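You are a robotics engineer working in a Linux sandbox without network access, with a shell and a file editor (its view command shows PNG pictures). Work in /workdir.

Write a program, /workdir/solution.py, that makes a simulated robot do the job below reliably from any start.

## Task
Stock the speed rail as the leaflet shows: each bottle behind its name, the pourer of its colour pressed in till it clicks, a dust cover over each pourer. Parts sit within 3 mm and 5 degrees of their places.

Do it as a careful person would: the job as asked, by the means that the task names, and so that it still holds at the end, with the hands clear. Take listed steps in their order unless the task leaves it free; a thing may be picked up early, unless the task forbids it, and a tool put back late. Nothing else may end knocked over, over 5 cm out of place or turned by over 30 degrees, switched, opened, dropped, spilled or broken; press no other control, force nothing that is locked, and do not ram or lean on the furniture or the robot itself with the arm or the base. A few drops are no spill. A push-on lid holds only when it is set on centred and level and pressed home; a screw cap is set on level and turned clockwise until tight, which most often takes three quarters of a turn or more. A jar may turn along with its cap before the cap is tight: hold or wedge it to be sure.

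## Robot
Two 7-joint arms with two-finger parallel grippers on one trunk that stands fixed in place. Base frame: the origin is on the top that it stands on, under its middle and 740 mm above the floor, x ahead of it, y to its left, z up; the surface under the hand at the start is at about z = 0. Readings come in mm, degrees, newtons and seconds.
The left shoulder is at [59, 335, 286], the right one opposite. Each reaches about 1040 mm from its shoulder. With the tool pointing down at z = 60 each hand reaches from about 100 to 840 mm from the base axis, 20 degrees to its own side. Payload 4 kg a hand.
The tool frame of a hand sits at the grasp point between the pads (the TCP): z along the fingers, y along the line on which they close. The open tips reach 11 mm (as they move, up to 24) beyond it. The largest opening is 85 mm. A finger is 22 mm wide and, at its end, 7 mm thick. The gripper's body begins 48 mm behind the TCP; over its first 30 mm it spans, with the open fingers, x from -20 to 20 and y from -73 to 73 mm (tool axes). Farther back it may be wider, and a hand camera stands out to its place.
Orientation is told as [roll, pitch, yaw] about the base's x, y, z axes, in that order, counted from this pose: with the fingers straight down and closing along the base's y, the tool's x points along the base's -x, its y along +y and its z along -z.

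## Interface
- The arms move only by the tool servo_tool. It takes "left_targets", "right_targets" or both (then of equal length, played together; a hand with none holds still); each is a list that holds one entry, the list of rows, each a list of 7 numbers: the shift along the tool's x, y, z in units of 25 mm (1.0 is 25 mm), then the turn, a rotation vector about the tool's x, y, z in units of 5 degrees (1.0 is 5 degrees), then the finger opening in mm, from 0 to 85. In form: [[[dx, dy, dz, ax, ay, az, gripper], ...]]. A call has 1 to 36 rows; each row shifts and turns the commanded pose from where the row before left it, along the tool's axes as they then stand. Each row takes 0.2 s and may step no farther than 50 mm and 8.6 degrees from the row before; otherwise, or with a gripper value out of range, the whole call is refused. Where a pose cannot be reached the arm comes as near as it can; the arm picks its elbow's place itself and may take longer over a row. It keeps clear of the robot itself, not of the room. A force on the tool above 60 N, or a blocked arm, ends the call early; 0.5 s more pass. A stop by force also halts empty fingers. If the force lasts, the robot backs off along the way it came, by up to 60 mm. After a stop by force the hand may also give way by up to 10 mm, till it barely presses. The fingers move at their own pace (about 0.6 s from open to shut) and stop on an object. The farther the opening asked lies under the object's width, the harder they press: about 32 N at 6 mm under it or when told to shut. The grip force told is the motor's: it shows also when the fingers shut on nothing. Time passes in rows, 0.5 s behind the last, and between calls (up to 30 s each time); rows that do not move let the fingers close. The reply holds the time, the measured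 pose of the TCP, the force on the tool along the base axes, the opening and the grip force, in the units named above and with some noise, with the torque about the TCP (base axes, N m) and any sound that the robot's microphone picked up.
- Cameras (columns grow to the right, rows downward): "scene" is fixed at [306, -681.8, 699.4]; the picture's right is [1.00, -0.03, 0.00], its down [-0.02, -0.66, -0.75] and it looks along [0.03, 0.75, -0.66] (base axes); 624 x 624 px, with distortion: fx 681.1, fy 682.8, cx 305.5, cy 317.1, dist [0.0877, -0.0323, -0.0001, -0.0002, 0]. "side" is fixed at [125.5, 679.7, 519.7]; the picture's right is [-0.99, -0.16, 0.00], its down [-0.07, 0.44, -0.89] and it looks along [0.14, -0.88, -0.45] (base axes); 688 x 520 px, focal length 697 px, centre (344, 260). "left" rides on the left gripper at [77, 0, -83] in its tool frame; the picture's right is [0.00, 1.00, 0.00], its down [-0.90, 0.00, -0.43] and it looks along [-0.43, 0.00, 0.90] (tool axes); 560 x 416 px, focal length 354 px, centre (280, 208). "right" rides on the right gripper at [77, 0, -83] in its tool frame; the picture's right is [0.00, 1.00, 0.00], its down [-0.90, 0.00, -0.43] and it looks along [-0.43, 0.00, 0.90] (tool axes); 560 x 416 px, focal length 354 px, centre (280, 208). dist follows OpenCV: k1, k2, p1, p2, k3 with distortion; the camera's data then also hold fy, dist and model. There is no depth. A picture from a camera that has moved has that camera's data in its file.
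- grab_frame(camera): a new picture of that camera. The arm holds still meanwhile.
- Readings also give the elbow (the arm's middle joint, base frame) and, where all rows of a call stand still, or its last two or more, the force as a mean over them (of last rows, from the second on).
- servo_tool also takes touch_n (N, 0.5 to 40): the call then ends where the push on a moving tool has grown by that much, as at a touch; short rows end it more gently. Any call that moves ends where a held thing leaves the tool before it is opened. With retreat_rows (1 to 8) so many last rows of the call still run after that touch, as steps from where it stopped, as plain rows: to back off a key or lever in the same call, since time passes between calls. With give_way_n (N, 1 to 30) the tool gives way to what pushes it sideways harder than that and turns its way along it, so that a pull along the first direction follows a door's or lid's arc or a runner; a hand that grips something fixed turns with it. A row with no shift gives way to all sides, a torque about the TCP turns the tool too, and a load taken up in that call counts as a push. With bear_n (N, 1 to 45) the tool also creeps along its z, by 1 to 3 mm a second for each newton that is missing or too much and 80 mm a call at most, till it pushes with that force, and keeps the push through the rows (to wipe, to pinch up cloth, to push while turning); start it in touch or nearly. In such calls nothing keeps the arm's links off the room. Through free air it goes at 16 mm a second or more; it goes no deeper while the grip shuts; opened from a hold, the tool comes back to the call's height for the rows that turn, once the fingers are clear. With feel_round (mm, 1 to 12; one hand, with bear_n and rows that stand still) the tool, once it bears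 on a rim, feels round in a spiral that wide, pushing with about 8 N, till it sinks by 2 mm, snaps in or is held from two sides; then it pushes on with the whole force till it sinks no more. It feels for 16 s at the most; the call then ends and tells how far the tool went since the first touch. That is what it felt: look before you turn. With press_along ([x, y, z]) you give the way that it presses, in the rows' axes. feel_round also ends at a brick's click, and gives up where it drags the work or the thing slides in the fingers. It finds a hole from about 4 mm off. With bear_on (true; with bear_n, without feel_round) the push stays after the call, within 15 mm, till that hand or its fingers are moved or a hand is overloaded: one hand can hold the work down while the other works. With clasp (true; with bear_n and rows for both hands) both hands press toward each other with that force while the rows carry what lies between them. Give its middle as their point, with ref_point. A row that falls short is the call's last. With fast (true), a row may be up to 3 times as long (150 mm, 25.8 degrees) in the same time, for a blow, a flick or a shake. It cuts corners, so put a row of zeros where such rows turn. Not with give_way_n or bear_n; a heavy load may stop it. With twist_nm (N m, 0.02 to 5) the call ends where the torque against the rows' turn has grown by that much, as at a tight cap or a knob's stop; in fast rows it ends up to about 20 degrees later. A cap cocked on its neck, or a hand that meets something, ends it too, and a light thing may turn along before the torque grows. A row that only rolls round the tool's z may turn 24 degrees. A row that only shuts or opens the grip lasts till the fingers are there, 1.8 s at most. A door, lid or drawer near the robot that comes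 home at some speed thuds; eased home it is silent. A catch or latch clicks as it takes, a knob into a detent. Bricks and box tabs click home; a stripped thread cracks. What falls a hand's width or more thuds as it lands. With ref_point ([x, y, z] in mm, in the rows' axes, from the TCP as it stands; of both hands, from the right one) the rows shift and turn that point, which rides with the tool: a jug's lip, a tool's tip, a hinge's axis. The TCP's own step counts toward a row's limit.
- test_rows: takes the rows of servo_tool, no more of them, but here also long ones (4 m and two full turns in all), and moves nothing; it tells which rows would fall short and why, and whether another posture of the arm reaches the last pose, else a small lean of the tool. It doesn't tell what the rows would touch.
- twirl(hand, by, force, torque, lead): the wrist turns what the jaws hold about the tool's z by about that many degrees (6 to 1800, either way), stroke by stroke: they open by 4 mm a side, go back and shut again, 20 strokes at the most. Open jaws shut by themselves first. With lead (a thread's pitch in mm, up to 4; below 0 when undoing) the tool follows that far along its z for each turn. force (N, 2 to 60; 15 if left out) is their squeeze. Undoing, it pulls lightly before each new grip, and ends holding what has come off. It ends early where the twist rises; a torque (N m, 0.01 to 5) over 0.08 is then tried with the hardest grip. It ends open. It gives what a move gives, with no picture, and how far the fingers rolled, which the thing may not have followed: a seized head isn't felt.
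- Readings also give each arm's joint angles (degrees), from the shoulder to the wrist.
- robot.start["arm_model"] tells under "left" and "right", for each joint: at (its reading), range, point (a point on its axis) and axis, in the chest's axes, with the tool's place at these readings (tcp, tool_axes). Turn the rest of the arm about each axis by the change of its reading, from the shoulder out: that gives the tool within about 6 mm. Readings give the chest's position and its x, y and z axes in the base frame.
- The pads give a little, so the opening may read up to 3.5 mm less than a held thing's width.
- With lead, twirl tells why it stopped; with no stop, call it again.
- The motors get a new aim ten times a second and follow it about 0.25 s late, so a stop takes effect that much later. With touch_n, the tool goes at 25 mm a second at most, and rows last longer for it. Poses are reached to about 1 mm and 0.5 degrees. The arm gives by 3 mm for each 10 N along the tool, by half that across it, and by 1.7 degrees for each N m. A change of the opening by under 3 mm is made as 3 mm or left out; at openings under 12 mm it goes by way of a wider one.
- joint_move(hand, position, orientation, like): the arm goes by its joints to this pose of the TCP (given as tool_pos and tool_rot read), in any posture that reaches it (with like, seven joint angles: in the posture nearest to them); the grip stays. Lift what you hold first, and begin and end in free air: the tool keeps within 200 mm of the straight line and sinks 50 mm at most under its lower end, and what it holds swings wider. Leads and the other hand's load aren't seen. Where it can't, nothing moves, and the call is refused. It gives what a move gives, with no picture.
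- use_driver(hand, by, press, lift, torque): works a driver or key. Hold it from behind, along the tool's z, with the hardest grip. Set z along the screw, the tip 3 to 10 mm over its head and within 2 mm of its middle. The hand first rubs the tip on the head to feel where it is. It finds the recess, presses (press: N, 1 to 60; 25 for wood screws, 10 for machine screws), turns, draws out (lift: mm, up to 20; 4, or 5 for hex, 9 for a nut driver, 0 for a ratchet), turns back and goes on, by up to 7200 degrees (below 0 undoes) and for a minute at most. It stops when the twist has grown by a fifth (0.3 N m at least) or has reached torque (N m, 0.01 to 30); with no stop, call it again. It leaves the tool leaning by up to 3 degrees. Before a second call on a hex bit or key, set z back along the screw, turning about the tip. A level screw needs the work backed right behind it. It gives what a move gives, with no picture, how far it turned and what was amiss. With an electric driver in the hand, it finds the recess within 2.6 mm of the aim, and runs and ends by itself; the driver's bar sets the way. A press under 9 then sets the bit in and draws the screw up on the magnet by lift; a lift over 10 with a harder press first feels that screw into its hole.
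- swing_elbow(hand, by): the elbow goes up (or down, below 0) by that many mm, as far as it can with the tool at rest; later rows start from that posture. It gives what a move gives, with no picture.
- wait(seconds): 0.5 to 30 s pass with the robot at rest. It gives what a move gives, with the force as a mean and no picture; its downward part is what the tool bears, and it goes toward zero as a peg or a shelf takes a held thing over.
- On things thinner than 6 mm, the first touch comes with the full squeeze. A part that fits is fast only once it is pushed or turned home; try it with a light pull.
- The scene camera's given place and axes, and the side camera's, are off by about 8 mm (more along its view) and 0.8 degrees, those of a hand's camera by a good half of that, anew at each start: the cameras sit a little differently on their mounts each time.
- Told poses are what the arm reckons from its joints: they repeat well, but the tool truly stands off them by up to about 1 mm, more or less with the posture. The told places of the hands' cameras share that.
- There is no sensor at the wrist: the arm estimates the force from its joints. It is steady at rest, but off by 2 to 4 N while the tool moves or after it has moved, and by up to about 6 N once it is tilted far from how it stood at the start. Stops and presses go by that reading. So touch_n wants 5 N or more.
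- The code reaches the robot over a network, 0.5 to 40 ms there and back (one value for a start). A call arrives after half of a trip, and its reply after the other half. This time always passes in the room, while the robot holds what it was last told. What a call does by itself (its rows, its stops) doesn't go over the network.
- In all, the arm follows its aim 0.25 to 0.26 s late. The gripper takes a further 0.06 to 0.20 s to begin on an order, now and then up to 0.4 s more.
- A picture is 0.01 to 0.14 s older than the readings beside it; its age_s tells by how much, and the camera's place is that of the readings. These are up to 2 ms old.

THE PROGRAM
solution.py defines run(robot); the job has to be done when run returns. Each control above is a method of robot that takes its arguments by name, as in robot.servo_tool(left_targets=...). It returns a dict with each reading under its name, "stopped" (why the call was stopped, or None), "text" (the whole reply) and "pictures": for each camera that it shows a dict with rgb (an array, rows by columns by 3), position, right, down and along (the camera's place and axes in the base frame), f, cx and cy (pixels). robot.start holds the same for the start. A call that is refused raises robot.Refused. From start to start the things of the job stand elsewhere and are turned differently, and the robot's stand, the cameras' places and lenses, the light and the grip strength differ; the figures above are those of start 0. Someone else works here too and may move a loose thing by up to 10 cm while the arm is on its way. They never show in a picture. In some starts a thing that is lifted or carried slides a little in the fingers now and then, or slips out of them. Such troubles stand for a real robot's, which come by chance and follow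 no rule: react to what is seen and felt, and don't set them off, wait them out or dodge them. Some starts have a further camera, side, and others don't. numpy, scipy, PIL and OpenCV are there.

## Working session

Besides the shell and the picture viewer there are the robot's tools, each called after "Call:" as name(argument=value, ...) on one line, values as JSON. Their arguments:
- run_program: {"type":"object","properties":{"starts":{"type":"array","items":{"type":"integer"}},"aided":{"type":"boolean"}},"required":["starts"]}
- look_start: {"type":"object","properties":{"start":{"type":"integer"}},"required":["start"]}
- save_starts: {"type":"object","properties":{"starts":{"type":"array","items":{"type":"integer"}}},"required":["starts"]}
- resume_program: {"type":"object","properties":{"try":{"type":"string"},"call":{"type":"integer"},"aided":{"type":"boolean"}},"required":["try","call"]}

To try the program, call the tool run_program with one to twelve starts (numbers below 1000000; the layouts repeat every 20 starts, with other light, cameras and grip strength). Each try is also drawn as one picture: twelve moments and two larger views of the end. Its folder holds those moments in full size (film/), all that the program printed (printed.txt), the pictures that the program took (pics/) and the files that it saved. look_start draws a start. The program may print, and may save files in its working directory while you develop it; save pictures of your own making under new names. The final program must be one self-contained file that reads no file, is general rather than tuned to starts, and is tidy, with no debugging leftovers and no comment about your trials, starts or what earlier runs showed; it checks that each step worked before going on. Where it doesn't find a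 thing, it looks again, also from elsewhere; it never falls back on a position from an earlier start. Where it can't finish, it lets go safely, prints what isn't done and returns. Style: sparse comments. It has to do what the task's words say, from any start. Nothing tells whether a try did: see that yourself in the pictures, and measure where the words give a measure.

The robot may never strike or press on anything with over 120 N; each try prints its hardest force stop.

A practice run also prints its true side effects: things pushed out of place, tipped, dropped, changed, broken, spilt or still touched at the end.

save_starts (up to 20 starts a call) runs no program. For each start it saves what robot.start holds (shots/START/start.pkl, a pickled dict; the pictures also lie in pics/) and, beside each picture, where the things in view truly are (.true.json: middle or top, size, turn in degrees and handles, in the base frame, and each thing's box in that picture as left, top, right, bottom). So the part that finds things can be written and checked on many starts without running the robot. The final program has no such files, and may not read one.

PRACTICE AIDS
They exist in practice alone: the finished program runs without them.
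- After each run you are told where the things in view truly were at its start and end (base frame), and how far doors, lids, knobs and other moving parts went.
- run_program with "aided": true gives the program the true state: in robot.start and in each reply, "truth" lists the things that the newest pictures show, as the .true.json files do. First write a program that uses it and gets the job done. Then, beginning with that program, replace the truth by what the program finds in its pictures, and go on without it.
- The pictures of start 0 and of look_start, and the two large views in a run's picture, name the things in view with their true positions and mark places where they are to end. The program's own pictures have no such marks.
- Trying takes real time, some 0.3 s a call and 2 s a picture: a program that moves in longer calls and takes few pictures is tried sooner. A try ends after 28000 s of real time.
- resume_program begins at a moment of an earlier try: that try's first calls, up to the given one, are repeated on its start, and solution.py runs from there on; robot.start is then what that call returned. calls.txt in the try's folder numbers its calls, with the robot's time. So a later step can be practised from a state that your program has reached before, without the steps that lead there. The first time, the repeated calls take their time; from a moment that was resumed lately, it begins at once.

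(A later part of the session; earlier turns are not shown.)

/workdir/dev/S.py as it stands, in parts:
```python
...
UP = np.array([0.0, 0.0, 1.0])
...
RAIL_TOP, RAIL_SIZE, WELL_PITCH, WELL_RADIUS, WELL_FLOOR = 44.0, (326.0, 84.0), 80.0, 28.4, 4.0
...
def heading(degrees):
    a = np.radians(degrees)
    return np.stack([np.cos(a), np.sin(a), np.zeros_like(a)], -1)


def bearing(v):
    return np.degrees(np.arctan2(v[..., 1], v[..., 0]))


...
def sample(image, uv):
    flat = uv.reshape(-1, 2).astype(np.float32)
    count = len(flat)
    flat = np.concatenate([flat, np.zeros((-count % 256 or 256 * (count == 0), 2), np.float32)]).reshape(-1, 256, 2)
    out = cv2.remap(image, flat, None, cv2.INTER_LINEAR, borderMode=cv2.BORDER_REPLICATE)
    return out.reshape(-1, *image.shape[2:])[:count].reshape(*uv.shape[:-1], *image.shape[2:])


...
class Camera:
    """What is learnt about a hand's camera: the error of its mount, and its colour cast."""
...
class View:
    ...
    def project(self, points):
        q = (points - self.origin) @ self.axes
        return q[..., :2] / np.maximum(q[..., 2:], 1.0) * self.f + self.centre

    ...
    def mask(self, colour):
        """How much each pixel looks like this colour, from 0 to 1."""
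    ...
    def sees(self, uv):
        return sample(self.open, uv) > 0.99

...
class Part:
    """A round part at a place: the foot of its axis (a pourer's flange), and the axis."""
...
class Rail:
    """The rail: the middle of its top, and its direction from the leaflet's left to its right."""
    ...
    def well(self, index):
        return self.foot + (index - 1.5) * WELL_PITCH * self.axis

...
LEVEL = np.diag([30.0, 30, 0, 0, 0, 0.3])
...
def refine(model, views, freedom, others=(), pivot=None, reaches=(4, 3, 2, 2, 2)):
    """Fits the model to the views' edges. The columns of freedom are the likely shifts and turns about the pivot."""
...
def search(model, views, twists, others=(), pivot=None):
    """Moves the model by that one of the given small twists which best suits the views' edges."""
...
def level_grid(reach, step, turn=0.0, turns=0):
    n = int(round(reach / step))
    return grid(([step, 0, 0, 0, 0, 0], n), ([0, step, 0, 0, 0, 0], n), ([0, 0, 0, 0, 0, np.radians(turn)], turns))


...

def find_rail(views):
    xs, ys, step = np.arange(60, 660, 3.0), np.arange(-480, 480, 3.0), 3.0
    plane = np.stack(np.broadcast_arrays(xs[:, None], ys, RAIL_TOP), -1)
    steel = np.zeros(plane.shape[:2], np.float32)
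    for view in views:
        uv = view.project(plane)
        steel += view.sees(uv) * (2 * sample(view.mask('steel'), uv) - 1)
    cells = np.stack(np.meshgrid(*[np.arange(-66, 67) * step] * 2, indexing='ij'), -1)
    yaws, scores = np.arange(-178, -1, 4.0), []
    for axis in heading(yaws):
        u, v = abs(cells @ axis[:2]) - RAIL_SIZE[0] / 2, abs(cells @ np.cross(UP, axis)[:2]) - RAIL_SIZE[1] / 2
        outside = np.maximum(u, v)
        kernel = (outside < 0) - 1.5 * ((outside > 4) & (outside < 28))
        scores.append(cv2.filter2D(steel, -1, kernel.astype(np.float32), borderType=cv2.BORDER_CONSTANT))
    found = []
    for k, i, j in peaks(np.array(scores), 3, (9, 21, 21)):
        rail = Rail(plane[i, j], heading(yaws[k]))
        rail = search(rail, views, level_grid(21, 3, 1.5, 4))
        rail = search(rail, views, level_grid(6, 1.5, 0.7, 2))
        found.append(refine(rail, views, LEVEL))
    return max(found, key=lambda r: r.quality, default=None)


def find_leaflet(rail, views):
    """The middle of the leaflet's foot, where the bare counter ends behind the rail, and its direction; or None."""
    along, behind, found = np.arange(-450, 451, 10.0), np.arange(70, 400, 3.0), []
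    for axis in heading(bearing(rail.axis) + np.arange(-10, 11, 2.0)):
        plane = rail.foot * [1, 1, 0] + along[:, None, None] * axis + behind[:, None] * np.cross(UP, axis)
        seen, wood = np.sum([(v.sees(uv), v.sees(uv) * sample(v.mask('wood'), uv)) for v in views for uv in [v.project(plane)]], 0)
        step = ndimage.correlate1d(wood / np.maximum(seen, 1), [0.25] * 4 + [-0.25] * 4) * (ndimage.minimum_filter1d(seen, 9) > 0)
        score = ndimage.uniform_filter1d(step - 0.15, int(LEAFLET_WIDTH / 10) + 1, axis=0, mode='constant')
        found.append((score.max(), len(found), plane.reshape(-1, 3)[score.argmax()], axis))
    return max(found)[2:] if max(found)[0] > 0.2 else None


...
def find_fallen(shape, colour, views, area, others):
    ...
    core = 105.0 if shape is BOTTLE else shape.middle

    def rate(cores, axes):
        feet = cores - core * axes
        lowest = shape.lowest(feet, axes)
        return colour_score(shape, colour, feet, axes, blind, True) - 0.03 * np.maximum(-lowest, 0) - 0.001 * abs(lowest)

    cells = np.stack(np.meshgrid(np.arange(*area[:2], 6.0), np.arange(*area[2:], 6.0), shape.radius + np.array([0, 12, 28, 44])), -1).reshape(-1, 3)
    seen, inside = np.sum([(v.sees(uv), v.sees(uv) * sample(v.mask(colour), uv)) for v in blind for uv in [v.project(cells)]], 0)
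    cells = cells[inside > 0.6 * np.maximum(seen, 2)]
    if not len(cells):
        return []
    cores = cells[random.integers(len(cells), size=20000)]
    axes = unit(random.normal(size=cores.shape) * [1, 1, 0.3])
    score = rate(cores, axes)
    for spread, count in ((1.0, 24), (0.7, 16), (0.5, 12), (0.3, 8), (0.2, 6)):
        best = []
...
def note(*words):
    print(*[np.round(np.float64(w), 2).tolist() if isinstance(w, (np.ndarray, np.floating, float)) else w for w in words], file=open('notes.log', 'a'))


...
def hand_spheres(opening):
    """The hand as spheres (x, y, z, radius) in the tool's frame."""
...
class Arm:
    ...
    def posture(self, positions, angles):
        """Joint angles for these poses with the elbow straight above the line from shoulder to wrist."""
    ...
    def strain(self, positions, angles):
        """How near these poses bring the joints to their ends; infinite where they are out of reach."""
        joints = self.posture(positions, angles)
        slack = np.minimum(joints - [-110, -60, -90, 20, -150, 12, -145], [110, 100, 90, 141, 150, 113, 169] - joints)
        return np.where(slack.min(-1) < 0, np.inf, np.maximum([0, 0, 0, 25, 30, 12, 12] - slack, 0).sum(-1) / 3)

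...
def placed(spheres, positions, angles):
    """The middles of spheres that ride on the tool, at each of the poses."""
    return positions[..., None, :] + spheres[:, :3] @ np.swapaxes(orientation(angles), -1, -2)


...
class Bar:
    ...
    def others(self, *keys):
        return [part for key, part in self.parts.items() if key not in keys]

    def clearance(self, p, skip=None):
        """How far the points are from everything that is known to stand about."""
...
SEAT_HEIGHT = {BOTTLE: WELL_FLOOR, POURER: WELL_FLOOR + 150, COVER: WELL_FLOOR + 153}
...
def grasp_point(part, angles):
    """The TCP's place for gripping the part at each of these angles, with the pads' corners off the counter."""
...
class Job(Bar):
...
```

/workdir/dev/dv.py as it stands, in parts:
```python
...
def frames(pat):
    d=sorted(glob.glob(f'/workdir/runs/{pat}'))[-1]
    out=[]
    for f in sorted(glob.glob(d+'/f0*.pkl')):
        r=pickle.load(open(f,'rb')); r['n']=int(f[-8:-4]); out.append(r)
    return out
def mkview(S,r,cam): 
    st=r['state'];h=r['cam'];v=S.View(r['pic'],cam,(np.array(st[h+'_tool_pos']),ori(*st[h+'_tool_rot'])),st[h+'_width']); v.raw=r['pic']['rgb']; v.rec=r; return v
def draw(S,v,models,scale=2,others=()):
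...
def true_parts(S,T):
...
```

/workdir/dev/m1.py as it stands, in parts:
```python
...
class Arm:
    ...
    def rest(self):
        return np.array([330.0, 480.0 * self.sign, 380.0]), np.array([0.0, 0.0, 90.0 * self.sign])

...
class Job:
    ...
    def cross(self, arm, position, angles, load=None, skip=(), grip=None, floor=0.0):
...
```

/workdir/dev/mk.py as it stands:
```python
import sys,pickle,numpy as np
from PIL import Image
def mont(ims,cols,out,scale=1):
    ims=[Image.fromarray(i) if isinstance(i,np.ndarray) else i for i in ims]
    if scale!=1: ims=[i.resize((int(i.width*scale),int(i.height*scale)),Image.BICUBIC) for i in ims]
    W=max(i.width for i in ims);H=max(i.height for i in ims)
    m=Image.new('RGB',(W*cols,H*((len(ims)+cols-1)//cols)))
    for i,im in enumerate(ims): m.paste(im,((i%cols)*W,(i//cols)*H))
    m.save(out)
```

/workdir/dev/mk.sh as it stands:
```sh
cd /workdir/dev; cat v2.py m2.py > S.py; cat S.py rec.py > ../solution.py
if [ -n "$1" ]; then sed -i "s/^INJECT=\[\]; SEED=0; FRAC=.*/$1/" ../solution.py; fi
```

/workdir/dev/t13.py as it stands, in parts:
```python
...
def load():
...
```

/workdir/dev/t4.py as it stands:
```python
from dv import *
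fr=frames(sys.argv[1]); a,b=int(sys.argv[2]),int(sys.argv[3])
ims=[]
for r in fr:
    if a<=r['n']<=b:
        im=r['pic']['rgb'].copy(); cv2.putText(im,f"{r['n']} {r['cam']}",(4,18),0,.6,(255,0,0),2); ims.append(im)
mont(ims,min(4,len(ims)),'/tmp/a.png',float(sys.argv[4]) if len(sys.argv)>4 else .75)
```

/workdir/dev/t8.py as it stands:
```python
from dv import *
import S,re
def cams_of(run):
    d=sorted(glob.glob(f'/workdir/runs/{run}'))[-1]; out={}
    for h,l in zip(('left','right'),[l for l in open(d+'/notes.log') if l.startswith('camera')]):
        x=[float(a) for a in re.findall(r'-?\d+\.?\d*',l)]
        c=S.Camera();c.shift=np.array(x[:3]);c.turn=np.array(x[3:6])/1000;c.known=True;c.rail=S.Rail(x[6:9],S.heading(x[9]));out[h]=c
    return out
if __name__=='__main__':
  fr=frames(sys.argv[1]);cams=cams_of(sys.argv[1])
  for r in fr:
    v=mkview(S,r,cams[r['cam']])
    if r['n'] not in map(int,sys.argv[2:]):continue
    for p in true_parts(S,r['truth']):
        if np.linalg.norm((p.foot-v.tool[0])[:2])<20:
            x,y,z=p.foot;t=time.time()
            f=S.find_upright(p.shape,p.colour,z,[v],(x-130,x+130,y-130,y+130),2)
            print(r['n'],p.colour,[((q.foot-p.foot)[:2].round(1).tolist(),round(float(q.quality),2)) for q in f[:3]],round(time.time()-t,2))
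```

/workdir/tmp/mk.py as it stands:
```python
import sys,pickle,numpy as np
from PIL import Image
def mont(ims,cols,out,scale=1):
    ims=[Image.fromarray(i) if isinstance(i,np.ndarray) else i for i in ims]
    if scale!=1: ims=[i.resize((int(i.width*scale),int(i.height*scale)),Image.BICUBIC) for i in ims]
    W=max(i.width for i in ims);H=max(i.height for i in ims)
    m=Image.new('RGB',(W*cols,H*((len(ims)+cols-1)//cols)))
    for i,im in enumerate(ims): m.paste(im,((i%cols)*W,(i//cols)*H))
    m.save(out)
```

```bash
cd /workdir/dev; python - <<'EOF'
s=open('v2.py').read()
a=s.index('def find_rail');b=s.index('def find_leaflet')
s=s[:a]+'''def tally(views, colour, points):
    """In how many views each point is in sight, and in how many it shows this colour."""
    return np.sum([(v.sees(uv), v.sees(uv) * sample(v.mask(colour), uv)) for v in views for uv in [v.project(points)]], 0)


def find_rail(views):
    """The steel oblong of the rail's size that stands free on the counter, or None."""
    step, yaws, scores = 3.0, np.arange(-178, -1, 4.0), []
    plane = np.stack(np.broadcast_arrays(np.arange(60, 660, step)[:, None], np.arange(-480, 480, step), RAIL_TOP), -1)
    seen, steel = tally(views, 'steel', plane)
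    steel = np.float32((2 * steel - seen) / np.maximum(seen, 1.3))
    cells = np.stack(np.meshgrid(*[np.arange(-66, 67) * step] * 2, indexing='ij'), -1)
    for axis in heading(yaws):
        outside = np.maximum(abs(cells @ axis[:2]) - RAIL_SIZE[0] / 2, abs(cells @ np.cross(UP, axis)[:2]) - RAIL_SIZE[1] / 2)
        kernel = (outside < 0) - 1.5 * ((outside > 4) & (outside < 28))
        scores.append(cv2.filter2D(steel, -1, np.float32(kernel / abs(kernel).sum()), borderType=cv2.BORDER_CONSTANT))
    k, i, j = np.unravel_index(np.argmax(scores), np.shape(scores))
    note('rough rail', scores[k][i, j], np.sort([s[:, abs(np.arange(320) - j) > 70].max() for s in scores])[-1])
    if scores[k][i, j] > 0.68:
        rail = search(Rail(plane[i, j], heading(yaws[k])), views, level_grid(12, 1.5, 1, 3))
        return refine(rail, views, LEVEL)


'''+s[b:]
s=s.replace("seen, wood = np.sum([(v.sees(uv), v.sees(uv) * sample(v.mask('wood'), uv)) for v in views for uv in [v.project(plane)]], 0)","seen, wood = tally(views, 'wood', plane)")
s=s.replace("seen, inside = np.sum([(v.sees(uv), v.sees(uv) * sample(v.mask(colour), uv)) for v in blind for uv in [v.project(cells)]], 0)","seen, inside = tally(blind, colour, cells)")
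open('v2.py','w').write(s)
EOF
sh mk.sh; cat > t23.py <<'EOF'
from dv import *
import S,os
from S import *
N=[];S.note=lambda *a:N.append(a[1:])
for d in sorted(glob.glob('/workdir/runs/009*')+glob.glob('/workdir/runs/01[0-3]*')):
    run=os.path.basename(d);fr=frames(run)
    for h in('left','right'):
        F=[r for r in fr if r['cam']==h][:2]
        if len(F)<2:continue
        cam=Camera();V=[mkview(S,r,cam) for r in F];r=find_rail(V)
        print(run[9:],h[0],f"{r.foot[0]:.0f},{r.foot[1]:.0f},{bearing(r.axis):.0f}" if r else None,*[f'{x:.2f}' for x in N[-1]],end=' | ')
print(np.sort(np.array(N)[:,0])[:6],np.sort(np.array(N)[:,1])[-6:])
EOF
python t23.py
```

```text
21 l 312,-62,-90 0.85 0.46 | 21 r 307,-58,-89 0.96 0.33 | 22 l 357,-5,-89 0.91 0.40 | 22 r 357,-11,-90 0.93 0.33 | 23 l 356,-7,-90 0.91 0.36 | 23 r 362,-13,-90 0.93 0.31 | 24 l 311,91,-90 0.94 0.27 | 24 r 307,86,-91 0.81 0.30 | 25 l 357,82,-89 0.88 0.26 | 25 r 375,74,-91 0.79 0.30 | 26 l 360,38,-90 0.84 0.29 | 26 r 366,38,-90 0.87 0.31 | 27 l 354,-9,-90 0.91 0.37 | 27 r 360,-10,-90 0.91 0.34 | 28 l 358,42,-90 0.96 0.32 | 28 r 362,39,-90 0.88 0.34 | 29 l 310,80,-90 0.88 0.26 | 29 r 297,92,-87 0.77 0.30 | 30 l 361,-9,-90 0.92 0.37 | 30 r 357,-12,-89 0.93 0.31 | 31 l 359,37,-90 0.89 0.28 | 31 r 360,42,-90 0.87 0.32 | 32 l 367,-20,-90 0.82 0.37 | 32 r 356,-3,-90 0.84 0.31 | 33 l 358,-6,-90 0.90 0.36 | 33 r 363,-9,-89 0.91 0.31 | 36 l 261,-10,-89 0.88 0.41 | 36 r 256,-15,-90 0.87 0.31 | 24 l 311,91,-90 0.93 0.26 | 24 r 307,86,-91 0.81 0.30 | 28 l 358,42,-90 0.96 0.32 | 28 r 362,39,-90 0.88 0.34 | 32 l 367,-20,-90 0.82 0.37 | 32 r 366,-2,-90 0.84 0.31 | 34 l 355,-58,-90 0.83 0.47 | 34 r 361,-60,-90 0.96 0.30 | 35 l 357,-61,-89 0.85 0.52 | 35 r 360,-60,-90 0.95 0.33 | 38 l 357,-13,-89 0.91 0.38 | 38 r 370,-11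,-90 0.88 0.29 | 39 l 357,-4,-90 0.91 0.37 | 39 r 363,-15,-90 0.92 0.31 | 21 l 311,-62,-90 0.84 0.47 | 21 r 307,-58,-89 0.96 0.33 | 22 l 358,-8,-91 0.91 0.40 | 23 l 356,-7,-90 0.91 0.36 | 23 r 362,-13,-90 0.93 0.31 | [0.77 0.79 0.81 0.81 0.82 0.82] [0.4  0.41 0.46 0.47 0.47 0.52]
```

```bash
cd /workdir/dev; sed -i 's/if scores\[k\]\[i, j\] > 0.68:/if scores[k][i, j] > 0.65:/' v2.py; sh mk.sh; grep -h -B2 -A1 snap ../runs/012_start32/calls.log | cut -c1-135 ; grep -h snap ../runs/012*/calls.log | awk '{print $7,$13}' | tr '\n' ' '; ls ../shots | tr '\n' ' '
```

```text
89 t=164.2 servo l [358.8, 108.3, 218.0] [0.3, -0.1, 29.3] F[-2.0, -1.4, -1.1] w27.6/28.7 ez681 j7 96  
90 t=166.5 servo l [359.4, 108.1, 182.7] [0.3, -0.1, 29.3] F[-0.8, -0.7, 2.7] w27.6/28.7 ez672 j7 93 stopped in row 5 (left hand): the 
91 t=168.8 servo l [359.4, 107.9, 180.9] [0.3, -0.1, 29.3] F[-2.7, 0.5, 2.1] w27.6/28.2 ez672 j7 93 stopped in row 9 (left hand): the f
92 t=170.0 servo l [359.4, 108.0, 180.9] [0.3, -0.1, 29.3] F[-2.3, 0.2, 1.2] w48.4/0.1 ez672 j7 93  
--
107 t=195.2 servo r [361.3, 30.0, 216.6] [-0.2, -0.1, 132.3] F[-0.3, 0.4, -1.3] w28.1/28.7 ez647 j7 -77  
108 t=197.5 servo r [360.4, 30.8, 182.5] [-0.2, -0.1, 132.3] F[0.6, -1.3, 0.5] w28.1/28.7 ez638 j7 -76 stopped in row 5 (right hand): t
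109 t=200.0 servo r [359.6, 30.9, 181.2] [0.1, -0.1, 132.3] F[0.4, -3.3, 0.3] w28.1/28.4 ez636 j7 -75 stopped in row 10 (right hand): t
110 t=200.9 servo r [359.7, 30.9, 181.1] [0.1, -0.2, 132.3] F[1.6, -2.8, -1.5] w49.6/0.0 ez636 j7 -75  
--
125 t=231.7 servo l [359.4, -50.9, 217.1] [-0.1, 0.1, 128.1] F[0.0, 0.1, 1.8] w27.6/28.9 ez598 j7 34  
126 t=234.0 servo l [360.1, -50.7, 182.4] [-0.1, 0.0, 128.1] F[-1.1, -0.8, 2.0] w27.6/28.7 ez586 j7 36 stopped in row 5 (left hand): th
127 t=236.5 servo l [360.4, -51.0, 181.4] [0.2, 0.2, 128.1] F[-0.7, 0.1, 2.9] w27.6/28.9 ez585 j7 37 stopped in row 10 (left hand): the
128 t=237.6 servo l [360.3, -50.5, 181.5] [0.0, -0.2, 128.1] F[-0.6, -1.4, 0.0] w48.4/0.0 ez584 j7 37  
--
142 t=261.7 servo r [361.6, -130.5, 217.2] [0.0, 0.5, -44.4] F[0.0, 0.2, -0.5] w28.1/28.9 ez691 j7 116  
143 t=264.0 servo r [362.1, -130.5, 182.6] [0.0, 0.5, -44.4] F[-0.2, -1.4, 1.5] w28.1/28.4 ez684 j7 119 stopped in row 5 (right hand): 
144 t=266.4 servo r [361.7, -130.0, 181.1] [0.0, 0.6, -44.4] F[-0.6, -1.9, 0.4] w28.1/28.7 ez683 j7 120 stopped in row 9 (right hand): 
145 t=267.3 servo r [361.7, -130.0, 181.0] [0.0, 0.6, -44.4] F[0.4, -0.4, 0.2] w49.6/0.0 ez683 j7 120  
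181.7] 1.5] 181.9] 0.0] 182.0] -0.5] 182.9] 1.0] 181.9] -0.3] 181.9] -0.9] 181.8] 1.9] 181.7] 0.2] 180.9] 2.1] 181.2] 0.3] 181.4] 2.9] 181.1] 0.4] 182.0] -1.3] 181.6] 1.2] 182.2] 0.0] 181.4] -0.1] 180.7] 2.2] 180.7] 0.4] 181.3] 2.8] 181.5] 1.4] 182.5] 1.6] 182.1] 0.8] 181.5] 3.4] 181.4] 3.3] 181.7] -0.2] 181.4] 1.8] 180.2] 2.9] 181.0] -0.4] 0 1 10 11 12 13 14 15 16 17 18 19 2 3 4 5 6 7 8 9 
```

```bash
cd /workdir/dev; python t4.py 013_start23 118 140 .7
```

```text
(no output)
```

View /tmp/a.png

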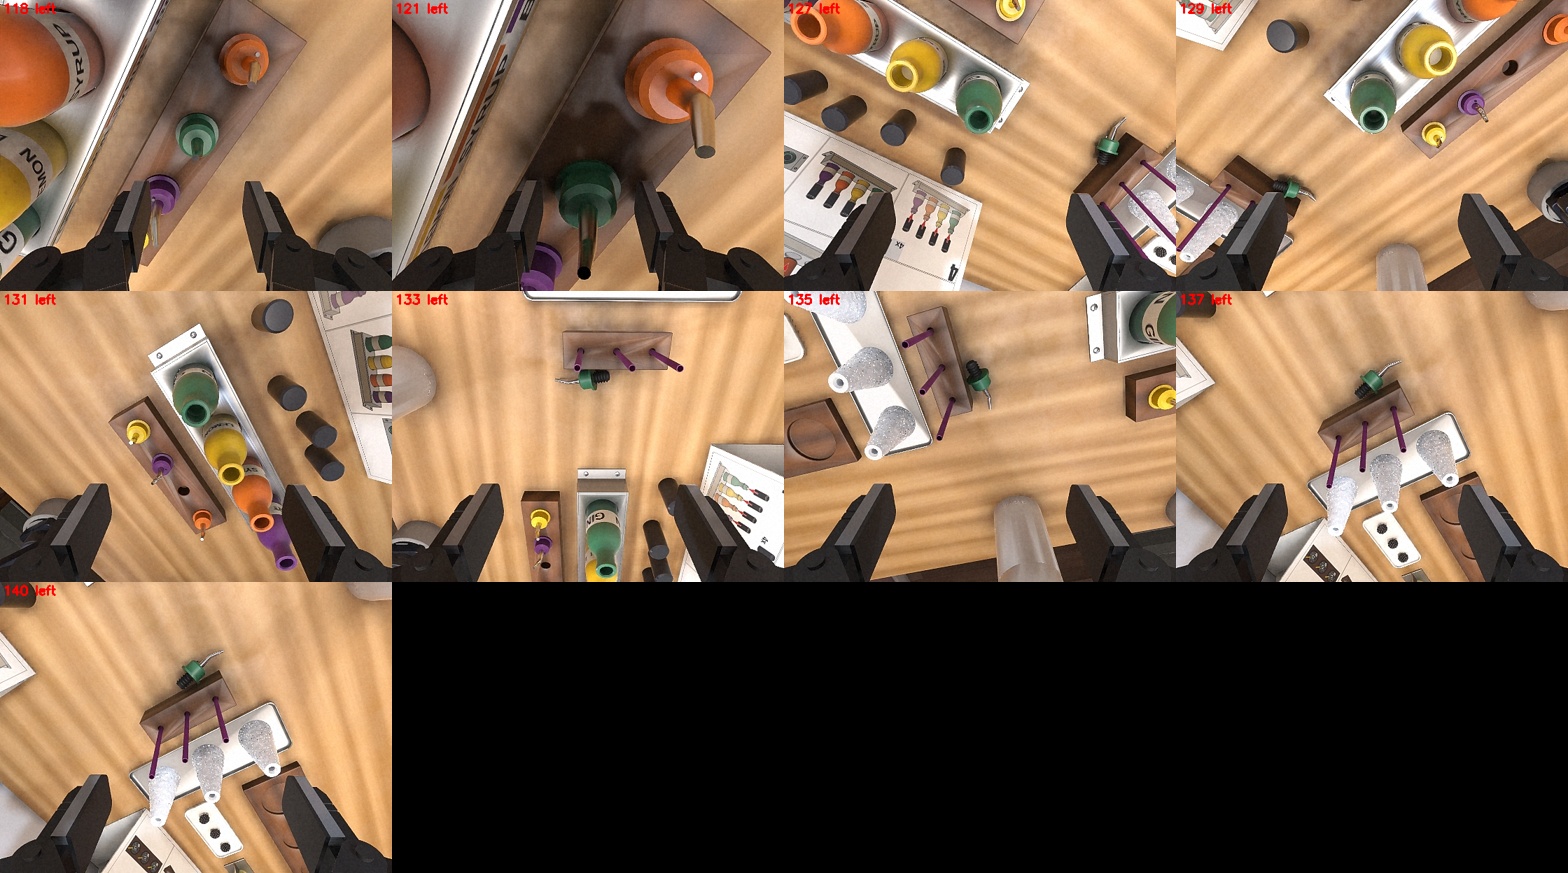

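```bash
cd /workdir/dev; cat > hz.py <<'EOF'
from dv import *
import S,os
from t8 import cams_of
S.note=lambda *a:None
class Fake:
    def __init__(s,k): s.start=pickle.load(open(f'/workdir/shots/{k%20}/start.pkl','rb'))
def job_of(run,upto=10**9):
    k=int(run.split('start')[1]);job=S.Job(Fake(k));cams=cams_of(run);fr=frames(run)
    for arm in job.arms:
        arm.camera=cams[arm.side];arm.rail=cams[arm.side].rail;arm.reply=dict(arm.reply);arm.reply[arm.side+'_tool_pos']=arm.rest[0];arm.reply[arm.side+'_tool_rot']=arm.rest[1];arm.angles=arm.rest[1]
    job.rail=job.arms[1].rail
    job.views=[mkview(S,r,cams[r['cam']]) for r in fr if r['n']<28 and r['cam']!='scene']
    job.leaflet=S.find_leaflet(job.rail,job.views);job.names=list(S.HUES);cov=[]
    for r in fr:
        if r['n']>27: break
        for p in true_parts(S,r['truth']):
            if p.shape is not S.COVER: job.parts[p.shape,p.colour]=p
            elif all(np.linalg.norm(p.foot-c.foot)>9 for c in cov): cov.append(p)
    for i,c in enumerate(sorted(cov,key=lambda p:-p.foot[1])): job.parts[S.COVER,i]=c
    row=np.array([p.foot for p in job.others() if p.shape is S.POURER]);job.block=row.mean(0)*[1,1,.5],np.linalg.svd(row-row.mean(0))[2][0]
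    return job,fr,cams
def seat(job,key):
    i=key[1] if key[0] is S.COVER else job.names.index(key[1])
    return np.r_[job.rail.well(i)[:2],S.SEAT_HEIGHT[key[0]]]
def home(job,key): job.parts[key]=S.Part(key[0],job.parts[key].colour,seat(job,key))
EOF
cat > t24.py <<'EOF'
from hz import *
job,fr,cams=job_of('013_start21');home(job,(S.BOTTLE,'green'));key=(S.BOTTLE,'orange')
ax=S.heading(85.);job.parts[key]=part=S.Part(S.BOTTLE,'orange',np.array([321.8,-43.1,70.3])-75*ax,ax)
for arm in job.arms:
  for lean in (-45,45,-60,60,-75,75,90,-90):
    yaws = np.arange(-120, 391, 15.0) * arm.sign + (S.bearing(part.axis) % 15)
    takes = np.c_[0 * yaws, lean + np.degrees(np.arctan2(S.heading(yaws) @ part.axis, part.axis[2])), yaws]
    takes = takes[(abs(S.heading(yaws + 90) @ part.axis) < 0.12) & (abs(takes[:, 1]) < 80)]
    g=S.grasp_point(part,takes);sp=S.hand_spheres(76)
    gaps=job.clearance(S.placed(sp,g,takes),key)-sp[:,3]
    print(arm.side,lean,takes[:,1:].round().tolist(),arm.strain(g,takes),gaps.min(-1),sp[gaps.argmin(-1)][0],arm.posture(g,takes).round().tolist())
EOF
python t24.py
```

```text
left -45 [[45.0, 85.0]] [8.65] [-25.82] [   0.    0. -105.   46.] [[29.0, 40.0, 0.0, 131.0, -105.0, 42.0, 168.0]]
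left 45 [[-45.0, -95.0], [-45.0, 265.0]] [ inf 4.96] [-25.82 -25.82] [   0.    0. -105.   46.] [[29.0, 40.0, 0.0, 131.0, -105.0, 42.0, 348.0], [29.0, 40.0, 0.0, 131.0, -105.0, 42.0, -12.0]]
left -60 [[30.0, 85.0]] [2.69] [-23.59] [ -52.    0. -115.   30.] [[39.0, 34.0, 0.0, 124.0, -80.0, 25.0, 131.0]]
left 60 [[-30.0, -95.0], [-30.0, 265.0]] [ inf 2.69] [-26.8 -26.8] [ 84.   0. -95.  29.] [[39.0, 34.0, 0.0, 124.0, -80.0, 25.0, 311.0], [39.0, 34.0, 0.0, 124.0, -80.0, 25.0, -49.0]]
left -75 [[15.0, 85.0]] [0.] [-0.76] [ -52.    0. -115.   30.] [[48.0, 33.0, 0.0, 114.0, -26.0, 25.0, 70.0]]
left 75 [[-15.0, -95.0], [-15.0, 265.0]] [inf  0.] [-22.61 -22.61] [ 84.   0. -95.  29.] [[48.0, 33.0, 0.0, 114.0, -26.0, 25.0, 250.0], [48.0, 33.0, 0.0, 114.0, -26.0, 25.0, -110.0]]
left 90 [[0.0, -95.0], [0.0, 265.0]] [ inf 2.44] [-2.39 -2.39] [ 84.   0. -95.  29.] [[55.0, 37.0, 0.0, 102.0, -0.0, 42.0, 220.0], [55.0, 37.0, 0.0, 102.0, -0.0, 42.0, -140.0]]
left -90 [[0.0, 85.0]] [0.] [21.27] [-6.   42.    8.84  5.  ] [[55.0, 37.0, 0.0, 102.0, -0.0, 42.0, 40.0]]
right -45 [[45.0, 85.0], [45.0, -275.0]] [inf inf] [-25.82 -25.82] [   0.    0. -105.   46.] [[61.0, 57.0, 0.0, 77.0, 17.0, 88.0, 197.0], [61.0, 57.0, 0.0, 77.0, 17.0, 88.0, -163.0]]
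right 45 [[-45.0, -95.0]] [0.] [-25.82] [   0.    0. -105.   46.] [[61.0, 57.0, 0.0, 77.0, 17.0, 88.0, 17.0]]
right -60 [[30.0, 85.0], [30.0, -275.0]] [inf inf] [-23.59 -23.59] [ -52.    0. -115.   30.] [[58.0, 46.0, 0.0, 91.0, 14.0, 71.0, 199.0], [58.0, 46.0, 0.0, 91.0, 14.0, 71.0, -161.0]]
right 60 [[-30.0, -95.0]] [0.] [-26.8] [ 84.   0. -95.  29.] [[58.0, 46.0, 0.0, 91.0, 14.0, 71.0, 19.0]]
right -75 [[15.0, 85.0], [15.0, -275.0]] [inf inf] [-0.76 -0.76] [ -52.    0. -115.   30.] [[54.0, 37.0, 0.0, 104.0, 10.0, 52.0, 205.0], [54.0, 37.0, 0.0, 104.0, 10.0, 52.0, -155.0]]
right 75 [[-15.0, -95.0]] [0.] [-22.61] [ 84.   0. -95.  29.] [[54.0, 37.0, 0.0, 104.0, 10.0, 52.0, 25.0]]
right 90 [[0.0, -95.0]] [0.12] [-2.39] [ 84.   0. -95.  29.] [[47.0, 30.0, 0.0, 116.0, 0.0, 34.0, 38.0]]
right -90 [[0.0, 85.0], [0.0, -275.0]] [ inf 3.17] [21.27 21.27] [-6.   42.    8.84  5.  ] [[47.0, 30.0, 0.0, 116.0, 0.0, 34.0, 218.0], [47.0, 30.0, 0.0, 116.0, 0.0, 34.0, -142.0]]
```

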